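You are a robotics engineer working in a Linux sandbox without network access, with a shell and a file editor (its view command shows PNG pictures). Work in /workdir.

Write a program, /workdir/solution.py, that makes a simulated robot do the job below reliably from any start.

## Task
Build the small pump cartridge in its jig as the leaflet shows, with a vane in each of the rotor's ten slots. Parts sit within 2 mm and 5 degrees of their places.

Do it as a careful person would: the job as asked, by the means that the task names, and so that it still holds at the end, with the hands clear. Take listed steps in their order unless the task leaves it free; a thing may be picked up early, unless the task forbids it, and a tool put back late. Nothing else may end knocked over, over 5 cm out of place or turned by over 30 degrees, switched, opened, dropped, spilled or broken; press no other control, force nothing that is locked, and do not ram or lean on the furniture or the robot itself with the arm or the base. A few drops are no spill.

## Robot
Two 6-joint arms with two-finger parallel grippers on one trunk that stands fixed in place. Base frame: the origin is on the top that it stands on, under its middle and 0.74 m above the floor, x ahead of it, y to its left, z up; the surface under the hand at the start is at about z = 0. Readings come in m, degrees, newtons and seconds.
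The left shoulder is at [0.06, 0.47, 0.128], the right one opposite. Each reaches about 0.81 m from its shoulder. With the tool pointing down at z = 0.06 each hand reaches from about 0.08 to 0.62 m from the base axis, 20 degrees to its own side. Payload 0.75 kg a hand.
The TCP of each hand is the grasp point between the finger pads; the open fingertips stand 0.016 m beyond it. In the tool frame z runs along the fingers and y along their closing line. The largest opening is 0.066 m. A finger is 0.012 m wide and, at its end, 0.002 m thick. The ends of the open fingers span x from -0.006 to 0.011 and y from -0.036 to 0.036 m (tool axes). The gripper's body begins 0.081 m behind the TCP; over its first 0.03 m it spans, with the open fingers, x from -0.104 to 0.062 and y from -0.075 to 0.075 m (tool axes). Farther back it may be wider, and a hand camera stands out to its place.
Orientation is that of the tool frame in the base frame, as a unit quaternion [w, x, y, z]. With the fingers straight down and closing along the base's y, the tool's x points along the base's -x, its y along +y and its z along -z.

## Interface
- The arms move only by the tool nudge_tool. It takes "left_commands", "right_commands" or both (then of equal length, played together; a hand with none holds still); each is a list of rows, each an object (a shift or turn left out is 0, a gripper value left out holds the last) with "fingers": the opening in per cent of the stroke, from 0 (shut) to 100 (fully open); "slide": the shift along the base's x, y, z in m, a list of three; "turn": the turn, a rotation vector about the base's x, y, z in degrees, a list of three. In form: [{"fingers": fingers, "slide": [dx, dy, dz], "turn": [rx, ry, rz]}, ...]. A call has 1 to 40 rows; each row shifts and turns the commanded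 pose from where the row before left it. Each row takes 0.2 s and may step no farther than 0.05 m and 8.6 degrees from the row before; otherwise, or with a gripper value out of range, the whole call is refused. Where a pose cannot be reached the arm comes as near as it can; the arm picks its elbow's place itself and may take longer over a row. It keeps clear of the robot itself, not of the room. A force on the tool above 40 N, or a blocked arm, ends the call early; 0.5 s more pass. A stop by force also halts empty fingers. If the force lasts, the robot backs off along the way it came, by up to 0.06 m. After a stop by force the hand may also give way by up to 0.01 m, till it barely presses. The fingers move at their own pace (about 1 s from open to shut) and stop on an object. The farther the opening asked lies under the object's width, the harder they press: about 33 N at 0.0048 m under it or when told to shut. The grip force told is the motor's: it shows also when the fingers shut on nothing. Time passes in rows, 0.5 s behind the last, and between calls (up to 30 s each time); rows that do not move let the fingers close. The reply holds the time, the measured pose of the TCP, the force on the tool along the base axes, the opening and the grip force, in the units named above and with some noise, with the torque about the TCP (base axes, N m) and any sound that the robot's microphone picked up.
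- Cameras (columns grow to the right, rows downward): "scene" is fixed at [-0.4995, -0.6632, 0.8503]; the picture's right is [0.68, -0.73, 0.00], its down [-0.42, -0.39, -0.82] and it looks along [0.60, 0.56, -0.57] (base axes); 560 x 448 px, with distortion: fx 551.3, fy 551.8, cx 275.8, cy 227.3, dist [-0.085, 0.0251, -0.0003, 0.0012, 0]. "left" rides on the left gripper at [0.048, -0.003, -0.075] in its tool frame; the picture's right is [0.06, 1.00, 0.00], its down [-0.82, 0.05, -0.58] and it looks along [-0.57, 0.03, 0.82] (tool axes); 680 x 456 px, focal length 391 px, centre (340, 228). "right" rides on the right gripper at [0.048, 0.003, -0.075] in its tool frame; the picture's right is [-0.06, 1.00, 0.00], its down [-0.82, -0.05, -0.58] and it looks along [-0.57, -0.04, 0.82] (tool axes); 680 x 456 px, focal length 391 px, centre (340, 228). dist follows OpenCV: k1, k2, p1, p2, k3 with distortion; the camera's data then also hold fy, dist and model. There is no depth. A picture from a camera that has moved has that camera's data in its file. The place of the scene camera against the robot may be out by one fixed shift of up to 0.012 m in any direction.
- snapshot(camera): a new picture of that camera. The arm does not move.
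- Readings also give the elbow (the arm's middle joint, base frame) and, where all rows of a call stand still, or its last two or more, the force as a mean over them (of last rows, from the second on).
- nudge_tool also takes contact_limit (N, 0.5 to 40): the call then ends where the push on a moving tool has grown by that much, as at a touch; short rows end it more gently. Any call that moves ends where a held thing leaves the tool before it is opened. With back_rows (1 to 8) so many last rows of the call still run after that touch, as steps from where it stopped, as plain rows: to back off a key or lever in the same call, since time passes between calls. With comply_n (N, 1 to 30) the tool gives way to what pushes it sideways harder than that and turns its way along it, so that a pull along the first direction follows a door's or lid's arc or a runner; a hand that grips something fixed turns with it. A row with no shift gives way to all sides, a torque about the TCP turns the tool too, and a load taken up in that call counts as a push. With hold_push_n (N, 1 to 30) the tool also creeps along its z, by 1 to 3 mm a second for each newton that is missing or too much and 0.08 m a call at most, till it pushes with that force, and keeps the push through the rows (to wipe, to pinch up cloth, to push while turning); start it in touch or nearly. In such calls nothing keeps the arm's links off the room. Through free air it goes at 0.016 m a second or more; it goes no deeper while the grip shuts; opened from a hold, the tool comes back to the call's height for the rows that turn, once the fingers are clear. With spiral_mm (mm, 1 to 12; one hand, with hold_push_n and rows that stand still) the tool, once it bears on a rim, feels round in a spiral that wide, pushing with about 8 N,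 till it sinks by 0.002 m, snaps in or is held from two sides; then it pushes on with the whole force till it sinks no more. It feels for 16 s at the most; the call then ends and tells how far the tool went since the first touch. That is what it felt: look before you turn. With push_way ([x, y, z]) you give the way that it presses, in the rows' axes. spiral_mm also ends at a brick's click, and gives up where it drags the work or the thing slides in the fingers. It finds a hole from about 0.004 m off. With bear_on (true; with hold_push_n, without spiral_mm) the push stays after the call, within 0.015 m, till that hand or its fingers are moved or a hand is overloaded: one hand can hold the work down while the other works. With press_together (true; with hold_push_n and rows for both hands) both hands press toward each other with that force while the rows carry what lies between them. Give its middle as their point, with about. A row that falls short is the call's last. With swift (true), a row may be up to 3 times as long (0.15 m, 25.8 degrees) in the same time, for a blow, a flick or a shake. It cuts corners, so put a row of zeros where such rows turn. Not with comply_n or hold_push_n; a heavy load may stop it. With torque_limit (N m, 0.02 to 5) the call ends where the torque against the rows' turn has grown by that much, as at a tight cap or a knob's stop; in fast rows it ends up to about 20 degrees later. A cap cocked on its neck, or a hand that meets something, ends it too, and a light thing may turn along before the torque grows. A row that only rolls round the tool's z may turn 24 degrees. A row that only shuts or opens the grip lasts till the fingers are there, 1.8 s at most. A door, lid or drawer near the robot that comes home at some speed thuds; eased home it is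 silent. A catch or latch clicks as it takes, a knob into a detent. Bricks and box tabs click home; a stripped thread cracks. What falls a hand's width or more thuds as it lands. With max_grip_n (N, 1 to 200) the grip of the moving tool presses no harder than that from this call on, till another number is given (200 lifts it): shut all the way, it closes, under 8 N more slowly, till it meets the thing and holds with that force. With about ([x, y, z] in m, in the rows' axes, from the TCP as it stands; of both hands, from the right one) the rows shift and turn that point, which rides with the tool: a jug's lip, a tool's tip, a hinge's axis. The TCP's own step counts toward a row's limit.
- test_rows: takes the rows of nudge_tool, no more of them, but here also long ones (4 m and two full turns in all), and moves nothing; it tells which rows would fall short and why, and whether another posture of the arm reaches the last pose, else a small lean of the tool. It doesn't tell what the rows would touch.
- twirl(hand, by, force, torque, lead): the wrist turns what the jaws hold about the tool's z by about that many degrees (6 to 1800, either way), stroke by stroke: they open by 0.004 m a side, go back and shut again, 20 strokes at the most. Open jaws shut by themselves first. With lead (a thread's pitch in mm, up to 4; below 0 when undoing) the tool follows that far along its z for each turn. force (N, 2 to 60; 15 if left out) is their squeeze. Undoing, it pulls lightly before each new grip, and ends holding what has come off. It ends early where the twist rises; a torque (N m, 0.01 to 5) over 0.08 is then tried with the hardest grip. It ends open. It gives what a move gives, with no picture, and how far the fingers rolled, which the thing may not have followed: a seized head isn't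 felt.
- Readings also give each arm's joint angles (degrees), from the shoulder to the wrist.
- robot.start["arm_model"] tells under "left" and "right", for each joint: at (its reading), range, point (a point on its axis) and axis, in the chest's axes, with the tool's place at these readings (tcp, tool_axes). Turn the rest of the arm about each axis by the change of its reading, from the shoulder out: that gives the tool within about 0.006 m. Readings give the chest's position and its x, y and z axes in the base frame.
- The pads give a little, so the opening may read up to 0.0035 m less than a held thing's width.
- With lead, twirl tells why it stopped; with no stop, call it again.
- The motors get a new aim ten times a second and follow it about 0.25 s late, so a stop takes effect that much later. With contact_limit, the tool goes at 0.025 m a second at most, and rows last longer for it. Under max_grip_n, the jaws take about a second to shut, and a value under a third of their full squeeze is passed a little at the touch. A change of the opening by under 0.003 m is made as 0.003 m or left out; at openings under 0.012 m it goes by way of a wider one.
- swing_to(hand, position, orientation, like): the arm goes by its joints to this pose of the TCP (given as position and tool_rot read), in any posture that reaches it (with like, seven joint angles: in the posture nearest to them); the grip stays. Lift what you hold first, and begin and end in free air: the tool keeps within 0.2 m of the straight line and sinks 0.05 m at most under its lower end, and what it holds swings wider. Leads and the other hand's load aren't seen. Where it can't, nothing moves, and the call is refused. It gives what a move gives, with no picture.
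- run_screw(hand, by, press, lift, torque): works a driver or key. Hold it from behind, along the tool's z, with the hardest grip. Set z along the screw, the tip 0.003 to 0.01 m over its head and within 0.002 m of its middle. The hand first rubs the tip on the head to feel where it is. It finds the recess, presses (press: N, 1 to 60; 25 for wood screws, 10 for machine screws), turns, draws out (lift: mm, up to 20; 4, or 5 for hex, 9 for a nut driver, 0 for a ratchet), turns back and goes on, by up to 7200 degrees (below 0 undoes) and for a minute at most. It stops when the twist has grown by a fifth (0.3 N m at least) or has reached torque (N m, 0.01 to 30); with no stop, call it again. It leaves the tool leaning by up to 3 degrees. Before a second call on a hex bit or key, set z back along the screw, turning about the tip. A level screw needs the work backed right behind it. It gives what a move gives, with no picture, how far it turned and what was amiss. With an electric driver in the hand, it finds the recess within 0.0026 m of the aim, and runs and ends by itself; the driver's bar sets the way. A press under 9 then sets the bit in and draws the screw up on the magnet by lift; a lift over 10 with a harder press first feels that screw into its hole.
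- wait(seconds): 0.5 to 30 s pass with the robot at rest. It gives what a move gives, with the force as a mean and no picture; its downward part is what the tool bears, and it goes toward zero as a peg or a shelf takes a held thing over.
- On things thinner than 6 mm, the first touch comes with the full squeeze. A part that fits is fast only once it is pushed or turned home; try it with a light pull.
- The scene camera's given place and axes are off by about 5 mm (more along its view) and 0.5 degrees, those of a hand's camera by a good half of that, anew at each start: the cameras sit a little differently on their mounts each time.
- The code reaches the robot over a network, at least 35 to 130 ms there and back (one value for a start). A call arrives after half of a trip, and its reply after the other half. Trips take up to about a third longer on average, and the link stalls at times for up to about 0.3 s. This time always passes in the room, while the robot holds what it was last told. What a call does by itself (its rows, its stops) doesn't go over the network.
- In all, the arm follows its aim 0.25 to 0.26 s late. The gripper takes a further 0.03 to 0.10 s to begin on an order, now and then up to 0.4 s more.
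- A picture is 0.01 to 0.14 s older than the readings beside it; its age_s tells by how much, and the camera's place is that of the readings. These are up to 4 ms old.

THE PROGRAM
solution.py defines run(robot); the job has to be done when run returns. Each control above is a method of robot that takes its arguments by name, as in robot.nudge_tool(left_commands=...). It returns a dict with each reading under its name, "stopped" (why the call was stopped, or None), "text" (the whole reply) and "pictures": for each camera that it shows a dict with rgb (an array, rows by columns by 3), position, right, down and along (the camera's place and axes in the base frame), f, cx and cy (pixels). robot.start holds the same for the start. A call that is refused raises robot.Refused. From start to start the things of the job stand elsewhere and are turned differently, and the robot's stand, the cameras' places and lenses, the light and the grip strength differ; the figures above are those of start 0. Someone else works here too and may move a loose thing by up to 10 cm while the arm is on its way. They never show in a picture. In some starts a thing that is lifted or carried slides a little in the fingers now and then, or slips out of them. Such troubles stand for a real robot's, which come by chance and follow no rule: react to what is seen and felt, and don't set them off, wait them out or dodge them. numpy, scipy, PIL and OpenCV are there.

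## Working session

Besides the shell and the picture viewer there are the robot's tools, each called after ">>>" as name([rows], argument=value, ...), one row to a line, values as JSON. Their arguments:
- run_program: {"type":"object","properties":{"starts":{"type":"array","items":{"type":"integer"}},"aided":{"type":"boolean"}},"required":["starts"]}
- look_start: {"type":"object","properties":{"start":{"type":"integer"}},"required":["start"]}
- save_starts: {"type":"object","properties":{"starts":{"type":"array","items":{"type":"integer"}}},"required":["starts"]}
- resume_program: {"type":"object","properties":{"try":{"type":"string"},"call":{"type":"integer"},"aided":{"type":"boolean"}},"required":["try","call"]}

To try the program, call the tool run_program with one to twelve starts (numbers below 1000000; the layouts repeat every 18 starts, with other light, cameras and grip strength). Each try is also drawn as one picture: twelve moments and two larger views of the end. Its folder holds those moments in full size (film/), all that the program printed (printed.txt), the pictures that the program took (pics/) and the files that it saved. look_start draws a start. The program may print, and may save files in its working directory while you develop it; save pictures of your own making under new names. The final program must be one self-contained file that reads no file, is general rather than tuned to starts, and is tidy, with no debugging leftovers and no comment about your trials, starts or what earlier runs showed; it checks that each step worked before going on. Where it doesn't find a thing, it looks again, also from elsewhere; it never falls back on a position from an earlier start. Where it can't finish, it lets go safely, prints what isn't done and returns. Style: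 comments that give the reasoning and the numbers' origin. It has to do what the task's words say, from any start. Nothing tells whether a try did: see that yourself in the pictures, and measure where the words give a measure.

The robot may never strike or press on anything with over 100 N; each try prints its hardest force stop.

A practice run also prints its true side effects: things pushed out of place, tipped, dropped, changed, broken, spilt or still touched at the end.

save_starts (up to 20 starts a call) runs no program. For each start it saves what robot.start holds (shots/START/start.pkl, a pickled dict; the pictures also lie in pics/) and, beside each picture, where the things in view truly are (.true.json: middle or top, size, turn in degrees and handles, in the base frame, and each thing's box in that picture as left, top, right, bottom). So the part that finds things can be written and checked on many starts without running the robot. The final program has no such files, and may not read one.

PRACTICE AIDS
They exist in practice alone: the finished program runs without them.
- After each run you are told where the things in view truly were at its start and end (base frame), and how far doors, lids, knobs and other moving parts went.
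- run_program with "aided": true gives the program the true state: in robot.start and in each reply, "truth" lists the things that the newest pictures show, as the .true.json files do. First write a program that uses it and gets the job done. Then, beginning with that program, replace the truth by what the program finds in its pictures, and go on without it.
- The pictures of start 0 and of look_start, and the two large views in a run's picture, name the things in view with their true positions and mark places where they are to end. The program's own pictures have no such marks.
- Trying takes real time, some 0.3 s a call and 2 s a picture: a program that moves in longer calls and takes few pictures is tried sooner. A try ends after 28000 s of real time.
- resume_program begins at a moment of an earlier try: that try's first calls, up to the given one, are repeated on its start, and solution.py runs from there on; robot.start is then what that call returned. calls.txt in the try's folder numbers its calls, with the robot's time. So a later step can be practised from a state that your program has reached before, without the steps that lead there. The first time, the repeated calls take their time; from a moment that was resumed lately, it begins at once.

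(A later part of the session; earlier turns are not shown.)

```bash
cd /workdir && cat dev/x17.py dev/x7.py dev/sum.sh; cat src/i_run.py; sed -n 200,410p src/f_parts.py
```

```text
# full run, with vanes let go on their way
NDROP=2
class Proxy:
    def __init__(s,r): s.r=r;s.start=r.start;s.Refused=r.Refused
    def nudge_tool(s,**k):
        if 'inject' in DEV:
            rows=next(iter(k.values()));rows[min(DEV.pop('inject'),len(rows)-1)]['fingers']=20.0
        return s.r.nudge_tool(**k)
    def snapshot(s,**k):
        r=s.r.snapshot(**k);DEV['truth']=r.get('truth',[])
        o=[(np.round(np.array(t['centre'])*1000).tolist(),t['yaw'],t['tilt'],round((t['foot_top_z'][1]-t['foot_top_z'][0])*1000)) for t in odd()]
        if o and DEV.get('watch') and not same(o,DEV.get('odd')): print('TRUTH',o);DEV['odd']=o
        return r
def same(a,b): return b is not None and all(any(norm(np.subtract(x[0],y[0]))<2 for y in b) for x in a)
def odd(): return [t for t in DEV['truth'] if t['name']=='small vane' and (t['tilt']>12 or not (0.019<t['centre'][2]<0.023 or abs(t['centre'][2]-.049)<.002)) and t['centre'][2]<.09]
def _drop_play(self, twists, opening=None, rest=1):
    if self.holding and self.holding<4 and opening is None and DROP['left'] > 0 and len(twists):
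        DROP['t']-=len(twists)
        if DROP['t']<0:
            n=len(twists)+DROP['t'];DROP['left']-=1;DEV['inject']=n;self.holding=0.0
            _play2(self,list(twists[:n+3]),None,2)
            print('DROP vane',PT(self.pose),'jig',PT(self.jig));DEV['watch']=1
            raise Slip('it slipped out of the fingers')
    return _play2(self, twists, opening, rest)
Arm.play=_drop_play
WHEN=set(DROP['rng'].sample(range(10),NDROP));COUNT=[0]
_fit1=Assembler.fit_vane
def _fit_vane(self,arm,move):
    DROP.update(left=int(COUNT[0] in WHEN),t=DROP['rng'].randrange(6,34));COUNT[0]+=1;DEV['watch']=0
    try: _fit1(self,arm,move)
    finally: DROP['left']=0;DEV['watch']=1
Assembler.fit_vane=_fit_vane
_fs=Assembler.find_stray
def _find_stray(self,points):
    DEV['verbose']=0;t=time.process_time();n=DEV['n']
    rec=dict(points=list(points),places=dict(self.places),stock=set(self.stock),built={k:v[1] for k,v in self.built.items()},n=n,truth=DEV.get('odd'))
    try: r=_fs(self,points[:6])
    finally: DEV['verbose']=1
    rec['truth2']=DEV.get('odd');pickle.dump(rec,open('stray%03d.pkl'%n,'wb'))
    print('FOUND',None if r is None else ([s is r[0] for s in [LYING]+PROPPED].index(True),P(r[1])),'views',n+1,DEV['n'],'cpu %.0f'%(time.process_time()-t));return r
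Assembler.find_stray=_find_stray
_run7=run
def run(robot): _run7(Proxy(robot))

_bi,_fv,_sv=Assembler.build_in,Assembler.fit_vanes,Assembler.survey
def _build_in(self,name):
    DEV['b']=self;_bi(self,name)
    if name=='ring': self.active.play([]);save_state(self,'ringed')
    if name=='cover': self.active.play([]);save_state(self,'covered')
def _fit_vanes(self): _fv(self);self.active.play([]);save_state(self,'vaned')
def _survey(self,shapes):
    DEV['b']=self;DEV['verbose']=0;_sv(self,shapes);DEV['verbose']=1;print({k:P(v) for k,v in self.places.items() if 'base' not in k})
Assembler.build_in,Assembler.fit_vanes,Assembler.survey=_build_in,_fit_vanes,_survey
_run=run
def run(robot):
    try: _run(robot);print('DONE time',DEV['b'].active.reply['time_s'],time.process_time())
    except Exception: print(traceback.format_exc())
#!/bin/sh
for d in /workdir/runs/$1_start*; do echo "== $(basename $d) $(grep -c '!!' $d/log.txt) stops, $(grep -c '^VANE' $d/log.txt) picks, $(grep -c '  entry' $d/log.txt) entries"; grep -h 'left the tool\|^DROP\|^TRUTH\|EMPTY\|^Not done\|^TRIM\|^SQUARE\|^RESCUE\|^FOUND\|^DRAG\|^STRAY\|^CLEAR\|^The \|^A vane\|DONE\|Trouble\|Slip\|Error\|Stopped\|STATION' $d/log.txt | grep -v 'raise ' | cut -c1-150 | uniq -c | cut -c6-; done


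# ---------------------------------------------------------------- the job

def run(robot):
    """The leaflet's steps in their order; its first, the plate, is in the jig already."""
    cell = Assembler(robot)
    steps = [("finding the parts", lambda: cell.survey([JIG, ROTOR, RING, COVER, BLOCK])),
             ("the rotor", lambda: cell.build_in("rotor")),
             ("the cam ring", lambda: cell.build_in("ring")),
             ("the vanes", cell.fit_vanes),
             ("the cover", lambda: cell.build_in("cover")),
             ("setting the plate square", cell.square_up)]
    try:
        while steps:
            steps[0][1]()
            del steps[0]
        print("The pump cartridge is built.")
    except Trouble as trouble:
        print(f"Not done: {', '.join(name for name, _ in steps)}, as {trouble}.")
    for arm in cell.arms:
        with tolerating(f"Not done: drawing the {arm.side} hand back"):
            cell.park(arm)
            return min(self.lifting_cost(arm, part, grasp_at(point + UP * part.top, 0, yaw, -20), ignoring)
                       for yaw in range(0, 360, 45))
        # A ring that hangs on a pin comes free only if it is taken at its low side.
        ways = [(cost + 8 * place[2, :2] @ grasp[:2, 3] + self.lifting_cost(arm, part, place @ grasp), arm, grasp)
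                for arm in self.arms if norm(place[:2, 3] - arm.chain.shoulder[:2]) < 750
                for grasp, cost in grasps_for(part, 62)]
        cost, arm, grasp = min(ways, key=lambda way: way[0], default=Plan()[:3])
        builders = [(effort(other, apply(self.places["jig"], UP * part.seat), ["jig"]), other) for other in self.arms]
        best = Plan()
        for point in CLEARINGS:
            # 95 mm keep the part clear of the jig's foot and the block's corners too.
            if cost < np.inf and min(self.gaps([point], [part.shape.name])) > 95:
                onward = min((at_jig + effort(other, point) for at_jig, other in builders if at_jig < FAR), default=FAR)
                for turn in (0, -30, 30, -60, 60):
                    clearing = level(point + UP * self.places["jig"][2, 3], yaw_of(place) + turn)
                    total = cost + (self.lifting_cost(arm, part, clearing @ grasp) + onward) / 5
                    if total < best.cost:
                        best = Plan(total, arm, grasp, None, clearing)
        return best

    def plan(self, part):
        """Straight to the jig; from a very awkward place, or from where it lies askew on the jig,
        by way of a handier one."""
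        place = self.places[part.shape.name]
        if place[2, 3] > JIG_TOP:
            return self.plan_detour(part, place)
        direct = self.plan_direct(part, place)
        detour = self.plan_detour(part, place) if direct.cost > AWKWARD else Plan()
        if detour.arm and max(detour.cost, self.plan_direct(part, detour.clearing).cost) < direct.cost - 15:
            return detour
        return direct

    def take(self, part):
        """Finds a part and grips it. Returns the plan and the part's pose in the tool frame."""
        shape = part.shape
        arm = self.plan(part).arm or self.active
        self.ready(arm)
        self.locate(arm, shape, [(self.stack(), self.places["jig"])])
        plan = self.plan(part)
        arm = plan.arm
        if arm is None:
            raise Trouble("it is out of reach")
        self.ready(arm)
        print('PLAN', shape.name, plan.cost, arm.side, plan.turn, None if plan.clearing is None else P(plan.clearing), 'lean', np.degrees(np.arcsin(-plan.grasp[2, 0])))  #D
        view = arm.look_from(backed(self.places[shape.name] @ plan.grasp, part.depth + HOVER), part.opening)
        sighting = view.find(shape, self.places[shape.name], 15, ROUGH, 5, [(self.stack(), self.places["jig"])])
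        if sighting.score < FAIR:
            raise Trouble("it is no longer where it was")
        reach_for(arm, sighting.pose @ plan.grasp, sighting.pose[:3, 2] * (part.depth + 5), 1.5)
        arm.take_hold(part.width)
        return plan, inv(arm.pose) @ sighting.pose

    def put(self, part, plan, held):
        """Carries the held part to the jig and lowers it to its seat."""
        arm, shape = plan.arm, part.shape

        def seat(height):
            return self.places["jig"] @ level(UP * height, plan.turn)

        def blindness(T):
            """The part hides the jig from right above it, so the jig is first seen from beside."""
            seen = view.foreseen(T).outline(self.stack(), self.places["jig"], [(shape, T @ held)])[0]
            return (self.cost(arm, T, ignoring=[shape.name]) + arm.strain(T, part.reach) - min(len(seen), 200) / 2
                    + 0.5 * norm(((T @ held) - seat(0))[:2, 3]))

        def look():
            nonlocal held
            view = arm.look()
            held = see_held(view, shape, held)
            return self.see_jig(view, [(shape, view.tool @ held)], loaded=True)

        def goes_in():
            """It may give way in the fingers, so only a look tells whether it has followed the hand down."""
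            nonlocal held
            feel_in(arm, seat(part.entry), held, min(10.0, 0.7 * (part.entry - part.seat)))
            held = see_held(arm.look(), shape, held)
            print('REACHED', P(inv(seat(part.entry)) @ arm.pose @ held))  #D
            if has_entered(inv(seat(part.entry)) @ arm.pose @ held):
                return True
            # Lifted as it is, a part that hangs askew on one pin would lock; so it is set level on the way.
            arm.creep(twist_to(arm.pose, seat(part.entry + 12) @ inv(held)), step=1.5)
            return False
        view = arm.look()
        asides = sorted((nudged(seat(PIN_TOP + 25) @ inv(held), np.r_[polar(far, angle), 0, 0, 0])
                         for far in (45, 70, 100) for angle in range(0, 360, 30)), key=blindness)
        arm.lift(45)
        for aside in asides[:5]:
            try:
                arm.travel(aside)
                seen = look()
                arm.go(seat(PIN_TOP + 22) @ inv(held), speed=15)
                arm.come_down(seat(part.entry + 10) @ inv(held), 1.5, tries=2)
                if (look() or seen) and goes_in():
                    # Pushed at one side, the ring may bind on the pins; let go, it slides on by itself.
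                    sink(arm, (seat(part.seat + part.release) @ inv(held))[2, 3], PUSH if shape is RING else 2 * PUSH)
                    return
            except Halt:
                arm.play([])
            arm.lift(PIN_TOP + 20 - (arm.pose @ held)[2, 3])
        raise Trouble("it does not go in")

    def poise(self, arm, point, hindrance=lambda tool: 0):
        """Brings the shut fingertips just above a point, and returns the pose in which they touch it."""
        goal = min((grasp_at(point, 0, yaw, lean) for lean in (0, -20) for yaw in range(0, 360, 30)),
                   key=lambda T: self.cost(arm, T, 0, ["jig"]) + hindrance(T))
        arm.travel(raised(goal, 25), opening=0.0)
        arm.come_down(raised(goal, 4), 1.0)
        return goal

    def press(self, arm, point, height):
        """Pushes down from above a point until the fingertips are at a height."""
        sink(arm, self.poise(arm, point)[2, 3] + height - point[2])
        arm.lift(45)

    def sits(self, part):
        """Looks whether a part sits in its place. One that hangs on the way there is pressed down."""
        arm, name, presses = self.active, part.shape.name, 0
        self.ready(arm)
        for view in self.views_of(arm, apply(arm.jig, UP * STACK_TOP), (170, 190, 170, 210)):
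            jig = upright(arm.jig)
            sighting = best_of(part.built, [
                view.find(part.built, jig @ pose(UP * height), 8, [3, 3, 5, 2, 2, 10],
                          18 if part.shape is ROTOR else 7, [(self.stack(), jig)])
                for height in np.arange(part.seat, part.entry + 1, 7)])
            if sighting.score < FAIR:
                continue
            found = inv(jig) @ sighting.pose
            print('SEATED', name, P(found), sighting.score)  #D
            if found[2, 3] < part.seat + 3 and tilt_of(found) < 4:
                self.built[name] = part.built, level(UP * part.seat, yaw_of(found) if part.shape is ROTOR else 0)
                self.see_jig(view)
                return True
            if presses == 2 or not has_entered(raised(found, -part.entry)):
                break
            radius = {"rotor": 16, "ring": 40, "cover": 14}[name]
            point = max(apply(sighting.pose, [[0, y, part.top] for y in (-radius, radius)]), key=lambda p: p[2])
            self.press(arm, point, jig[2, 3] + part.seat + part.top - 3)
            presses += 1
        return False

    def set_down(self, arm, goal, push=2 * PUSH):
        """Sets a held thing down at a pose of the tool, or failing that where the hand is."""
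        try:
            arm.travel(raised(goal, 30))
            arm.come_down(raised(goal, 15), 0.6)
        finally:
            if arm.holding:
                while arm.pose[2, 3] > goal[2, 3] + 30 and sink(arm, arm.pose[2, 3] - 25) < 10:
                    pass
                sink(arm, goal[2, 3] - 2, push)

    def attempt(self, part):
        """One go at bringing a part to the jig. Its place is noted wherever it leaves the hand."""
        plan, held = self.take(part)
        arm, source = plan.arm, plan.arm.pose
        try:
            if plan.clearing is None:
                self.put(part, plan, held)
            else:
                arm.lift(45)
                self.set_down(arm, plan.clearing @ plan.grasp)
        except Trouble:
            if arm.holding:
                arm.shunned.append(source)
                self.set_down(arm, source)
            raise
        finally:
            self.places[part.shape.name] = at_height(upright(arm.pose @ held), 0)

    def build_in(self, name):
        """Goes on until the part is seen in its place; even one that has slipped may have got there."""
        for _ in range(12):
            with tolerating(f"The {name}"):
                self.attempt(PARTS[name])
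            with tolerating(f"The {name}"):
                self.active.let_go(45)
                if norm((self.places[name] - self.places["jig"])[:2, 3]) < 80 and self.sits(PARTS[name]):
                    del self.places[name]
                    return
                self.ready(self.active)   # a part that missed its place may have taken the plate round
                any(map(self.see_jig, self.views_of(self.active, apply(self.active.jig, UP * PLATE_TOP), (200, 220))))
        raise Trouble(f"the {name} could not be built in")

    def turn_stack(self, arm, turn):
        """Turns the plate with all that is on it, by the cover's boss."""
        cover = PARTS["cover"]
        grasps = [(pose(UP * cover.seat) @ grasp, cost) for grasp, cost in grasps_for(cover, 48)]
        grasp = min(grasps, key=lambda pair: pair[1] + self.cost(arm, arm.jig @ pair[0], cover.opening, ["jig"]))[0]
        self.see_jig(arm.look_from(backed(arm.jig @ grasp, cover.depth + HOVER), cover.opening))
        reach_for(arm, arm.jig @ grasp, UP * (cover.depth + 5), 1.0)
        arm.take_hold(cover.width)
        swivel(arm, arm.jig, turn)
        arm.jig = self.places["jig"] = arm.jig @ level((0, 0, 0), turn)

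    def square_up(self):
        """The plate turns freely in its jig, and a part that goes onto the pins may take it round
        by some degrees. From 2 degrees on it is turned back."""
        arm = self.active
        for view in self.views_of(arm, apply(arm.jig, UP * PLATE_TOP), (200, 220) * 4):
            if not self.see_jig(view):
                continue
            foot = view.find(FOOT, arm.jig, 3, [1, 1, 1, 0.3, 0.3, 10], 45, [(self.stack(), arm.jig)])
            if foot.score > FAIR and foot.seen >= 30:
                turn = yaw_of(inv(arm.jig) @ foot.pose)
                print('SQUARE', round(turn, 1))  #D
                if abs(turn) < 2:
                    return
                with tolerating("The plate"):
                    self.turn_stack(arm, turn)
                arm.let_go(45)
        raise Trouble("the plate is not seen to stand square in its jig")
```

```bash
cd /workdir; cat dev/t40.py; ls runs | tail -20
```

```text
# for each try: the last picture of the open stack with vanes (from above, before the cover)
import sys,glob,json,re,cv2,numpy as np
run=sys.argv[1]
tiles=[]
def hit(c,z):
    p=np.array(c['position']);a=np.array(c['along'])-0.2*np.array(c['down']);return p+a*(z-p[2])/a[2]
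for d in sorted(glob.glob(f'/workdir/runs/{run}_start*')):
    js=sorted(glob.glob(d+'/pics/*.json'),key=lambda j:int(j.split('/')[-1].split('_')[0]))
    info=[(j,json.load(open(j))) for j in js if 'scene' not in j]
    jig=hit(info[-1][1],0.032)
    ok=[]
    for k,(j,c) in enumerate(info):
        h=hit(c,0.066);dist=np.linalg.norm(h-c['position'])
        ok.append(np.linalg.norm((h-jig)[:2])<0.03 and 0.135<dist<0.195)
    # the last two such views in a row: the count of the slots
    ks=[k for k in range(1,len(ok)-5) if ok[k] and ok[k-1] and int(info[k][0].split('/')[-1].split('_')[0])-int(info[k-1][0].split('/')[-1].split('_')[0])<=4 and np.linalg.norm((hit(info[k+1][1],0.03)-jig)[:2])>0.0 and not ok[k+1]]
    ks=[k for k in ks if np.linalg.norm(hit(info[k][1],0.066)-info[k][1]['position'])<0.175 or ok[k-2]]
    k=ks[-1-(d[-3:] in sys.argv[2:])]
    im=cv2.imread(info[k][0][:-4]+'png')
    crop=cv2.resize(im[20:290,205:475],(360,360),interpolation=cv2.INTER_CUBIC)
    cv2.putText(crop,d[-3:]+' '+info[k][0].split('/')[-1][:-5],(4,16),0,0.55,(0,0,255),2)
    tiles.append(crop)
while len(tiles)%4: tiles.append(0*tiles[0])
cv2.imwrite('/workdir/pics/m1.png',np.vstack([np.hstack(tiles[i:i+4]) for i in range(0,len(tiles),4)]))
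055_start2
055_start5
055_start7
055_start9
056_start0
056_start12
056_start13
056_start15
056_start2
056_start5
056_start7
056_start9
057_start1
057_start12
057_start13
057_start15
057_start2
057_start3
057_start7
057_start9
```

```bash
cd /workdir && sed -n 95,219p src/b_shapes.py; cat dev/harness.py
```

```text
                | in_post(abs(p), 2.2, PIN_TOP - 1, PIN_HOLES[1]))
    return Shape("plate", np.vstack(edges), posts, solid, (PLATE_TOP,), 180)


def foot_shape():
    return Shape("foot", rectangle(51.7, 64.7, JIG_TOP, corner=12), [], lambda p: in_box(p, 51.7, 64.7, JIG_TOP),
                 (JIG_TOP,), 180)


def jig_shape():
    """The plate with the jig's foot. The plate can turn in it, so this is only for finding it."""
    return PLATE._replace(name="jig", edges=np.vstack([PLATE.edges, FOOT.edges[::2]]), faces=(JIG_TOP, PLATE_TOP))


def rotor_shape():
    half = 1.9
    sector = [arc(30.65, BODY, span=(5, 31)), arc(ROTOR_RADIUS, 0, span=(5, 31), spacing=4),
              line([SLOT_FOOT, 1.4, BODY], [SLOT_FOOT, -1.4, BODY], spacing=0.9),
              line([SLOT_FOOT + 0.7, -half, BODY], [30, -half, BODY], spacing=1.2),
              line([30, half, BODY], [SLOT_FOOT + 0.7, half, BODY], spacing=1.2)]
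    edges = np.vstack([arc(9.5, BODY), repeated(sector, np.arange(10) * SLOT_PITCH)])
    return Shape("rotor", edges, [(0, 0, ROTOR_RADIUS, 2, BODY - 2)],
                 lambda p: in_post(p, ROTOR_RADIUS - 0.3, BODY), (BODY,), SLOT_PITCH)


def ring_shape():
    edges = [arc(45.6, BODY, spacing=3), arc(RING_RADIUS, 0, spacing=5),
             arc((32.4, 35.15), BODY, spacing=3), arc(RING_BORE, 0, spacing=5)]
    edges += [arc(2.8, BODY, hole, dark=1, spacing=1.2) for hole in BOLT_HOLES + PIN_HOLES]

    def solid(p):
        in_bore = np.hypot(p[..., 0] / RING_BORE[0], p[..., 1] / RING_BORE[1]) < 1.02
        return in_post(p, RING_RADIUS - 0.3, BODY) & ~in_bore
    return Shape("ring", np.vstack(edges), [(0, 0, RING_RADIUS, 2, BODY - 2)], solid, (BODY,), 180)


def filled_ring_shape():
    """The ring round the rotor: the gap between them is nearly black, and hides the bore's wall."""
    edges = [arc(45.6, BODY, spacing=3), arc(RING_RADIUS, 0, spacing=5), arc((31.9, 34.7), BODY - 0.5, dark=1)]
    edges += [arc(2.4, BODY - 0.4, hole, dark=1, spacing=1.2) for hole in BOLT_HOLES]
    edges += [arc(2.8, BODY, hole, spacing=1.2) for hole in PIN_HOLES]
    return RING._replace(edges=np.vstack(edges), solid=lambda p: in_post(p, RING_RADIUS - 0.3, BODY - 0.8))


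def cover_shape():
    top, notch_x, notch_y = 12.0, 13.8, 34.7
    half = [arc(45.7, top, span=(-70, 70), spacing=3), arc(RING_RADIUS, 0, span=(-70, 70), spacing=5),
            line([-12, notch_y, top], [12, notch_y, top])]
    half += [line([x, notch_y + 0.5, top], [x, 43, top], spacing=1.4) for x in (-notch_x, notch_x)]
    edges = [repeated(half, (0, 180)), arc(BOSS_RADIUS - 0.3, BOSS_TOP, spacing=3),
             arc(BOSS_RADIUS, top, spacing=4), arc(11.0, BOSS_TOP, spacing=3), arc(9.0, BOSS_TOP, spacing=3)]
    edges += [arc(2.8, top, hole, dark=1, spacing=1.2) for hole in BOLT_HOLES + PIN_HOLES]

    def solid(p):
        in_notch = (abs(p[..., 0]) < notch_x + 0.3) & (abs(p[..., 1]) > notch_y - 0.3)
        return in_post(p, RING_RADIUS - 0.3, top) & ~in_notch | in_post(p, BOSS_RADIUS - 0.3, BOSS_TOP)
    return Shape("cover", np.vstack(edges), [(0, 0, BOSS_RADIUS, top + 1, BOSS_TOP - 1)], solid,
                 (top, BOSS_TOP), 180)


def block_shape():
    mouth = rectangle(5.75, 2.5, BLOCK_TOP, corner=0.6)
    edges = [rectangle(36, 77, BLOCK_TOP, corner=7, spacing=3), rectangle(36, 77, 0, corner=7, dark=1, spacing=4)]
    edges += [moved(mouth, pose([x, y, 0])) for x, y, _ in POCKETS]
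    return Shape("block", np.vstack(edges), [], lambda p: in_box(p, 36, 77, BLOCK_TOP), (BLOCK_TOP,), 180)


def vane_shape(length, width):
    x, y = length / 2, width / 2
    edges = [rectangle(x, y, z, corner=0.4, spacing=0.6) for z in (0, BODY)]
    edges += [line([i, j, 1], [i, j, BODY - 1], spacing=1.5) for i in (-x, x) for j in (-y, y)]
    return Shape("vane", np.vstack(edges), [], lambda p: in_box(p, x, y, BODY), (BODY,), 180)


def lying_shape():
    """A vane on its face. Its ends get as many samples as its sides, or any two long edges would pass for it."""
    x, y, top = BODY / 2, VANE_WIDTH / 2 - 0.2, VANE_THICKNESS
    ends = [line([x, 0.6 - y, z], [x, y - 0.6, z], spacing=0.4) for z in (0, top)]
    sides = [line([x - 0.6, y, z], [0.6 - x, y, z], spacing=1.5) for z in (0, top)]
    return Shape("vane", repeated(ends + sides, (0, 180)), [], lambda p: in_box(p, x, y, top), (top,), 180)


def propped_shape(turn, period):
    """A vane tipped over from standing on its end."""
    T = pose(axes=rot(turn)) @ pose(-UP * BODY / 2)
    heights = apply(T, VANE.edges[:, :3])[:, 2]
    T, top = raised(T, -heights.min()), np.ptp(heights)
    faces, step = np.linspace(0, top, int(top / 3) + 2, retstep=True)
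    return Shape("vane", moved(VANE.edges, T), [], lambda p: VANE.solid(apply(inv(T), p)), faces, period, step / 2)


def combined(bodies):
    """One shape for upright bodies (shape, pose) that sit on each other, the uppermost last."""
    edges = np.vstack([moved(shape.edges, T) for shape, T in bodies])
    posts = [(*apply(T, [x, y, 0])[:2], radius, low + T[2, 3], high + T[2, 3])
             for shape, T in bodies for x, y, radius, low, high in shape.posts]
    top, seat = bodies[-1]
    return Shape("jig", edges, posts, lambda p: np.any([shape.solid(apply(inv(T), p)) for shape, T in bodies], 0),
                 tuple(z + seat[2, 3] for z in top.faces), 180)


def finger_corners(opening, side):
    """Corners of a finger's outline as its own camera sees it, in the tool frame."""
    corners = np.array([[-17.93, 4.56, -30.0], [-1.52, 0, 15.3], [8.48, 0, 15.3], [8.48, 1.55, 15.3],
                        [14.39, 15.33, -15.0]])
    return (corners + [0, opening / 2, 0]) * [1, side, 1]


def finger_shape(opening):
    edges = []
    for side in (-1, 1):
        corners = finger_corners(opening, side)
        for a, b, spacing in zip(corners, corners[1:], (1.6, 0.6, 0.5, 1.2)):
            edges.append(line(a + 0.12 * (b - a), b - 0.12 * (b - a), dark=-side, spacing=spacing))
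    return Shape("fingers", np.vstack(edges), [], lambda p: np.zeros(p.shape[:-1], bool), (), 360)


PLATE, FOOT, ROTOR, RING, COVER = plate_shape(), foot_shape(), rotor_shape(), ring_shape(), cover_shape()
JIG, FILLED_RING, BLOCK = jig_shape(), filled_ring_shape(), block_shape()
# The fingers close along a vane's y: on its faces, or, where it has to be picked up, on its edges.
VANE, EDGEWISE = vane_shape(VANE_WIDTH, VANE_THICKNESS), vane_shape(VANE_THICKNESS, VANE_WIDTH)
LYING = lying_shape()
# A fallen vane may also stand on its edge or its end, or lean on the shaft, the jig's foot or the block.
PROPPED = [propped_shape([0, 90, 0], 180), propped_shape([0, 0, 0], 180),
           propped_shape([74, 0, 0], 360), propped_shape([58, 0, 0], 360)]

# ---- DEV HARNESS (not in the final program)
import pickle, time, traceback
np.set_printoptions(linewidth=200, suppress=True, precision=2)
import builtins
_LOG = open('log.txt', 'a', buffering=1)
def print(*a, file=None, **k): builtins.print(*a, file=file or _LOG, **k)
DEV = dict(n=0, calls=0, verbose=1)
_look = Arm.look
def _dev_look(self):
    v = _look(self); DEV['n'] += 1; v.n = DEV['n']; v.side = self.side
    pickle.dump(dict(jpg=cv2.imencode('.png', v.rgb.astype(np.uint8))[1], f=v.focal, tool=v.tool, mount=self.mount, opening=self.opening, side=self.side,
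                     reading=self.reading, angles=self.angles, t=self.reply['time_s']), open('v%03d.pkl' % v.n, 'wb'))
    return v
Arm.look = _dev_look
FITS = []
def P(T): return '(%.1f %.1f %.1f y%.1f t%.1f)' % (*T[:3, 3], yaw_of(T), tilt_of(T))
def PT(T): return '(%.1f %.1f %.1f)' % tuple(T[:3, 3])
_depth = [0]
def _wrap(name):
    orig = getattr(View, name)
    def f(self, shape, *a, **k):
        _depth[0] += 1
        try: s = orig(self, shape, *a, **k)
        finally: _depth[0] -= 1
        if not _depth[0]:
            n = getattr(self, 'n', 0); others = k.get('others', a[2] if name == 'fit' and len(a) > 2 else a[4] if name == 'find' and len(a) > 4 else ()); FITS.append((n, shape.name, s.pose, s.score, self.outline(shape, s.pose, others)[1].astype(np.float32)))
            pickle.dump(FITS, open('fits.pkl', 'wb'))
            if DEV['verbose']: print(' v%d %s %s %s sc %.2f n%d' % (n, name, shape.name, P(s.pose), s.score, s.seen))
        return s
    setattr(View, name, f)
_wrap('fit'); _wrap('find')
_note = Arm.note
MOVES = []
def _dev_note(self, reply):
    _note(self, reply); DEV['calls'] += 1
    with open('moves.txt', 'a') as f:
        print('%d t%.1f %s %s F%s w%.1f g%.0f %s' % (DEV['calls'], reply['time_s'], self.side[0], PT(self.pose), np.round(self.force), self.opening, reply[self.side + '_grip_force'], DEV.pop('sent', '')), file=f)
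    extra = {k: v for k, v in reply.items() if 'sound' in k or 'heard' in k}
    if self.stopped or extra: print(' !! t%.1f' % reply['time_s'], self.side, self.stopped, extra, PT(self.pose))
Arm.note = _dev_note
_play = Arm.play
def _dev_play(self, twists, opening=None, rest=1):
    options=''
    DEV['sent'] = 'sent %d %s %s %s' % (len(twists), np.round(np.sum(twists, 0), 1) if len(twists) else '', '' if opening is None else 'op%.1f' % opening, options or '')
    return _play(self, twists, opening, rest)
Arm.play = _dev_play
def save_state(b, name):
    d = dict(places=b.places, built={k: v[1] for k, v in b.built.items()}, stock=b.stock, empty=b.empty, active=b.active.side,
             arms=[dict(offsets=a.offsets, mount=a.mount, lead=a.lead, jig=a.jig, mount_known=a.mount_known) for a in b.arms])
    pickle.dump(d, open(name + '.pkl', 'wb')); print('STATE', name, 'time', b.active.reply['time_s'])
def load_state(b, path):
    d = pickle.load(open(path, 'rb')); S = {s.name: s for s in (ROTOR, FILLED_RING, COVER)}
    b.places, b.stock, b.empty = d["places"], d["stock"], d["empty"]; b.built = {k: (S[k], v) for k, v in d['built'].items()}
    for a, s in zip(b.arms, d['arms']):
        a.__dict__.update(s)
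        if a.side == d['active']: b.active = a
def fix_start(robot, s):
    st = pickle.load(open('/workdir/shots/%d/start.pkl' % s, 'rb'))
    for k in st: robot.start.setdefault(k, st[k])
    robot.start['pictures'] = st['pictures']
# ---- injected drops
import random
DROP = dict(rate=None, left=0, rng=random.Random(), tag='')
_play2 = Arm.play
def truth(robot, word):
    for cam in ('scene',):
        for t in robot.snapshot(camera=cam).get('truth', []):
            if word in t['name'] and (word != 'vane' or t['name'] == 'small vane' and (t['tilt'] > 8 or not 0.019 < t['centre'][2] < 0.023 and abs(t['centre'][2] - .049) > .002)):
                print('TRUTH', t['name'], np.array(t['centre']) * 1000, 'yaw', t['yaw'], 'tilt', t['tilt'])
def _drop_play(self, twists, opening=None, rest=1):
    if self.holding and opening is None and DROP['left'] > 0 and len(twists):
        t = DROP['rng'].expovariate(DROP['rate']) / 0.2
        if t < len(twists) + 5:
            n = min(int(t), len(twists)); DROP['left'] -= 1; w = self.opening
            _play2(self, list(twists[:n]), None, 0) if n else None
            print('DROP', DROP['tag'], PT(self.pose), 'jig', PT(self.jig))
            _play2(self, [], max(w + 4, 12.5), 3); p = self.reading
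            if w > 11: _play2(self, [np.r_[0, 0, 6, 0, 0, 0]] * 3, None, 1)
            truth(self.robot, DROP['tag'])
            raise Slip('it slipped out of the fingers')
    return _play2(self, twists, opening, rest)
Arm.play = _drop_play
```

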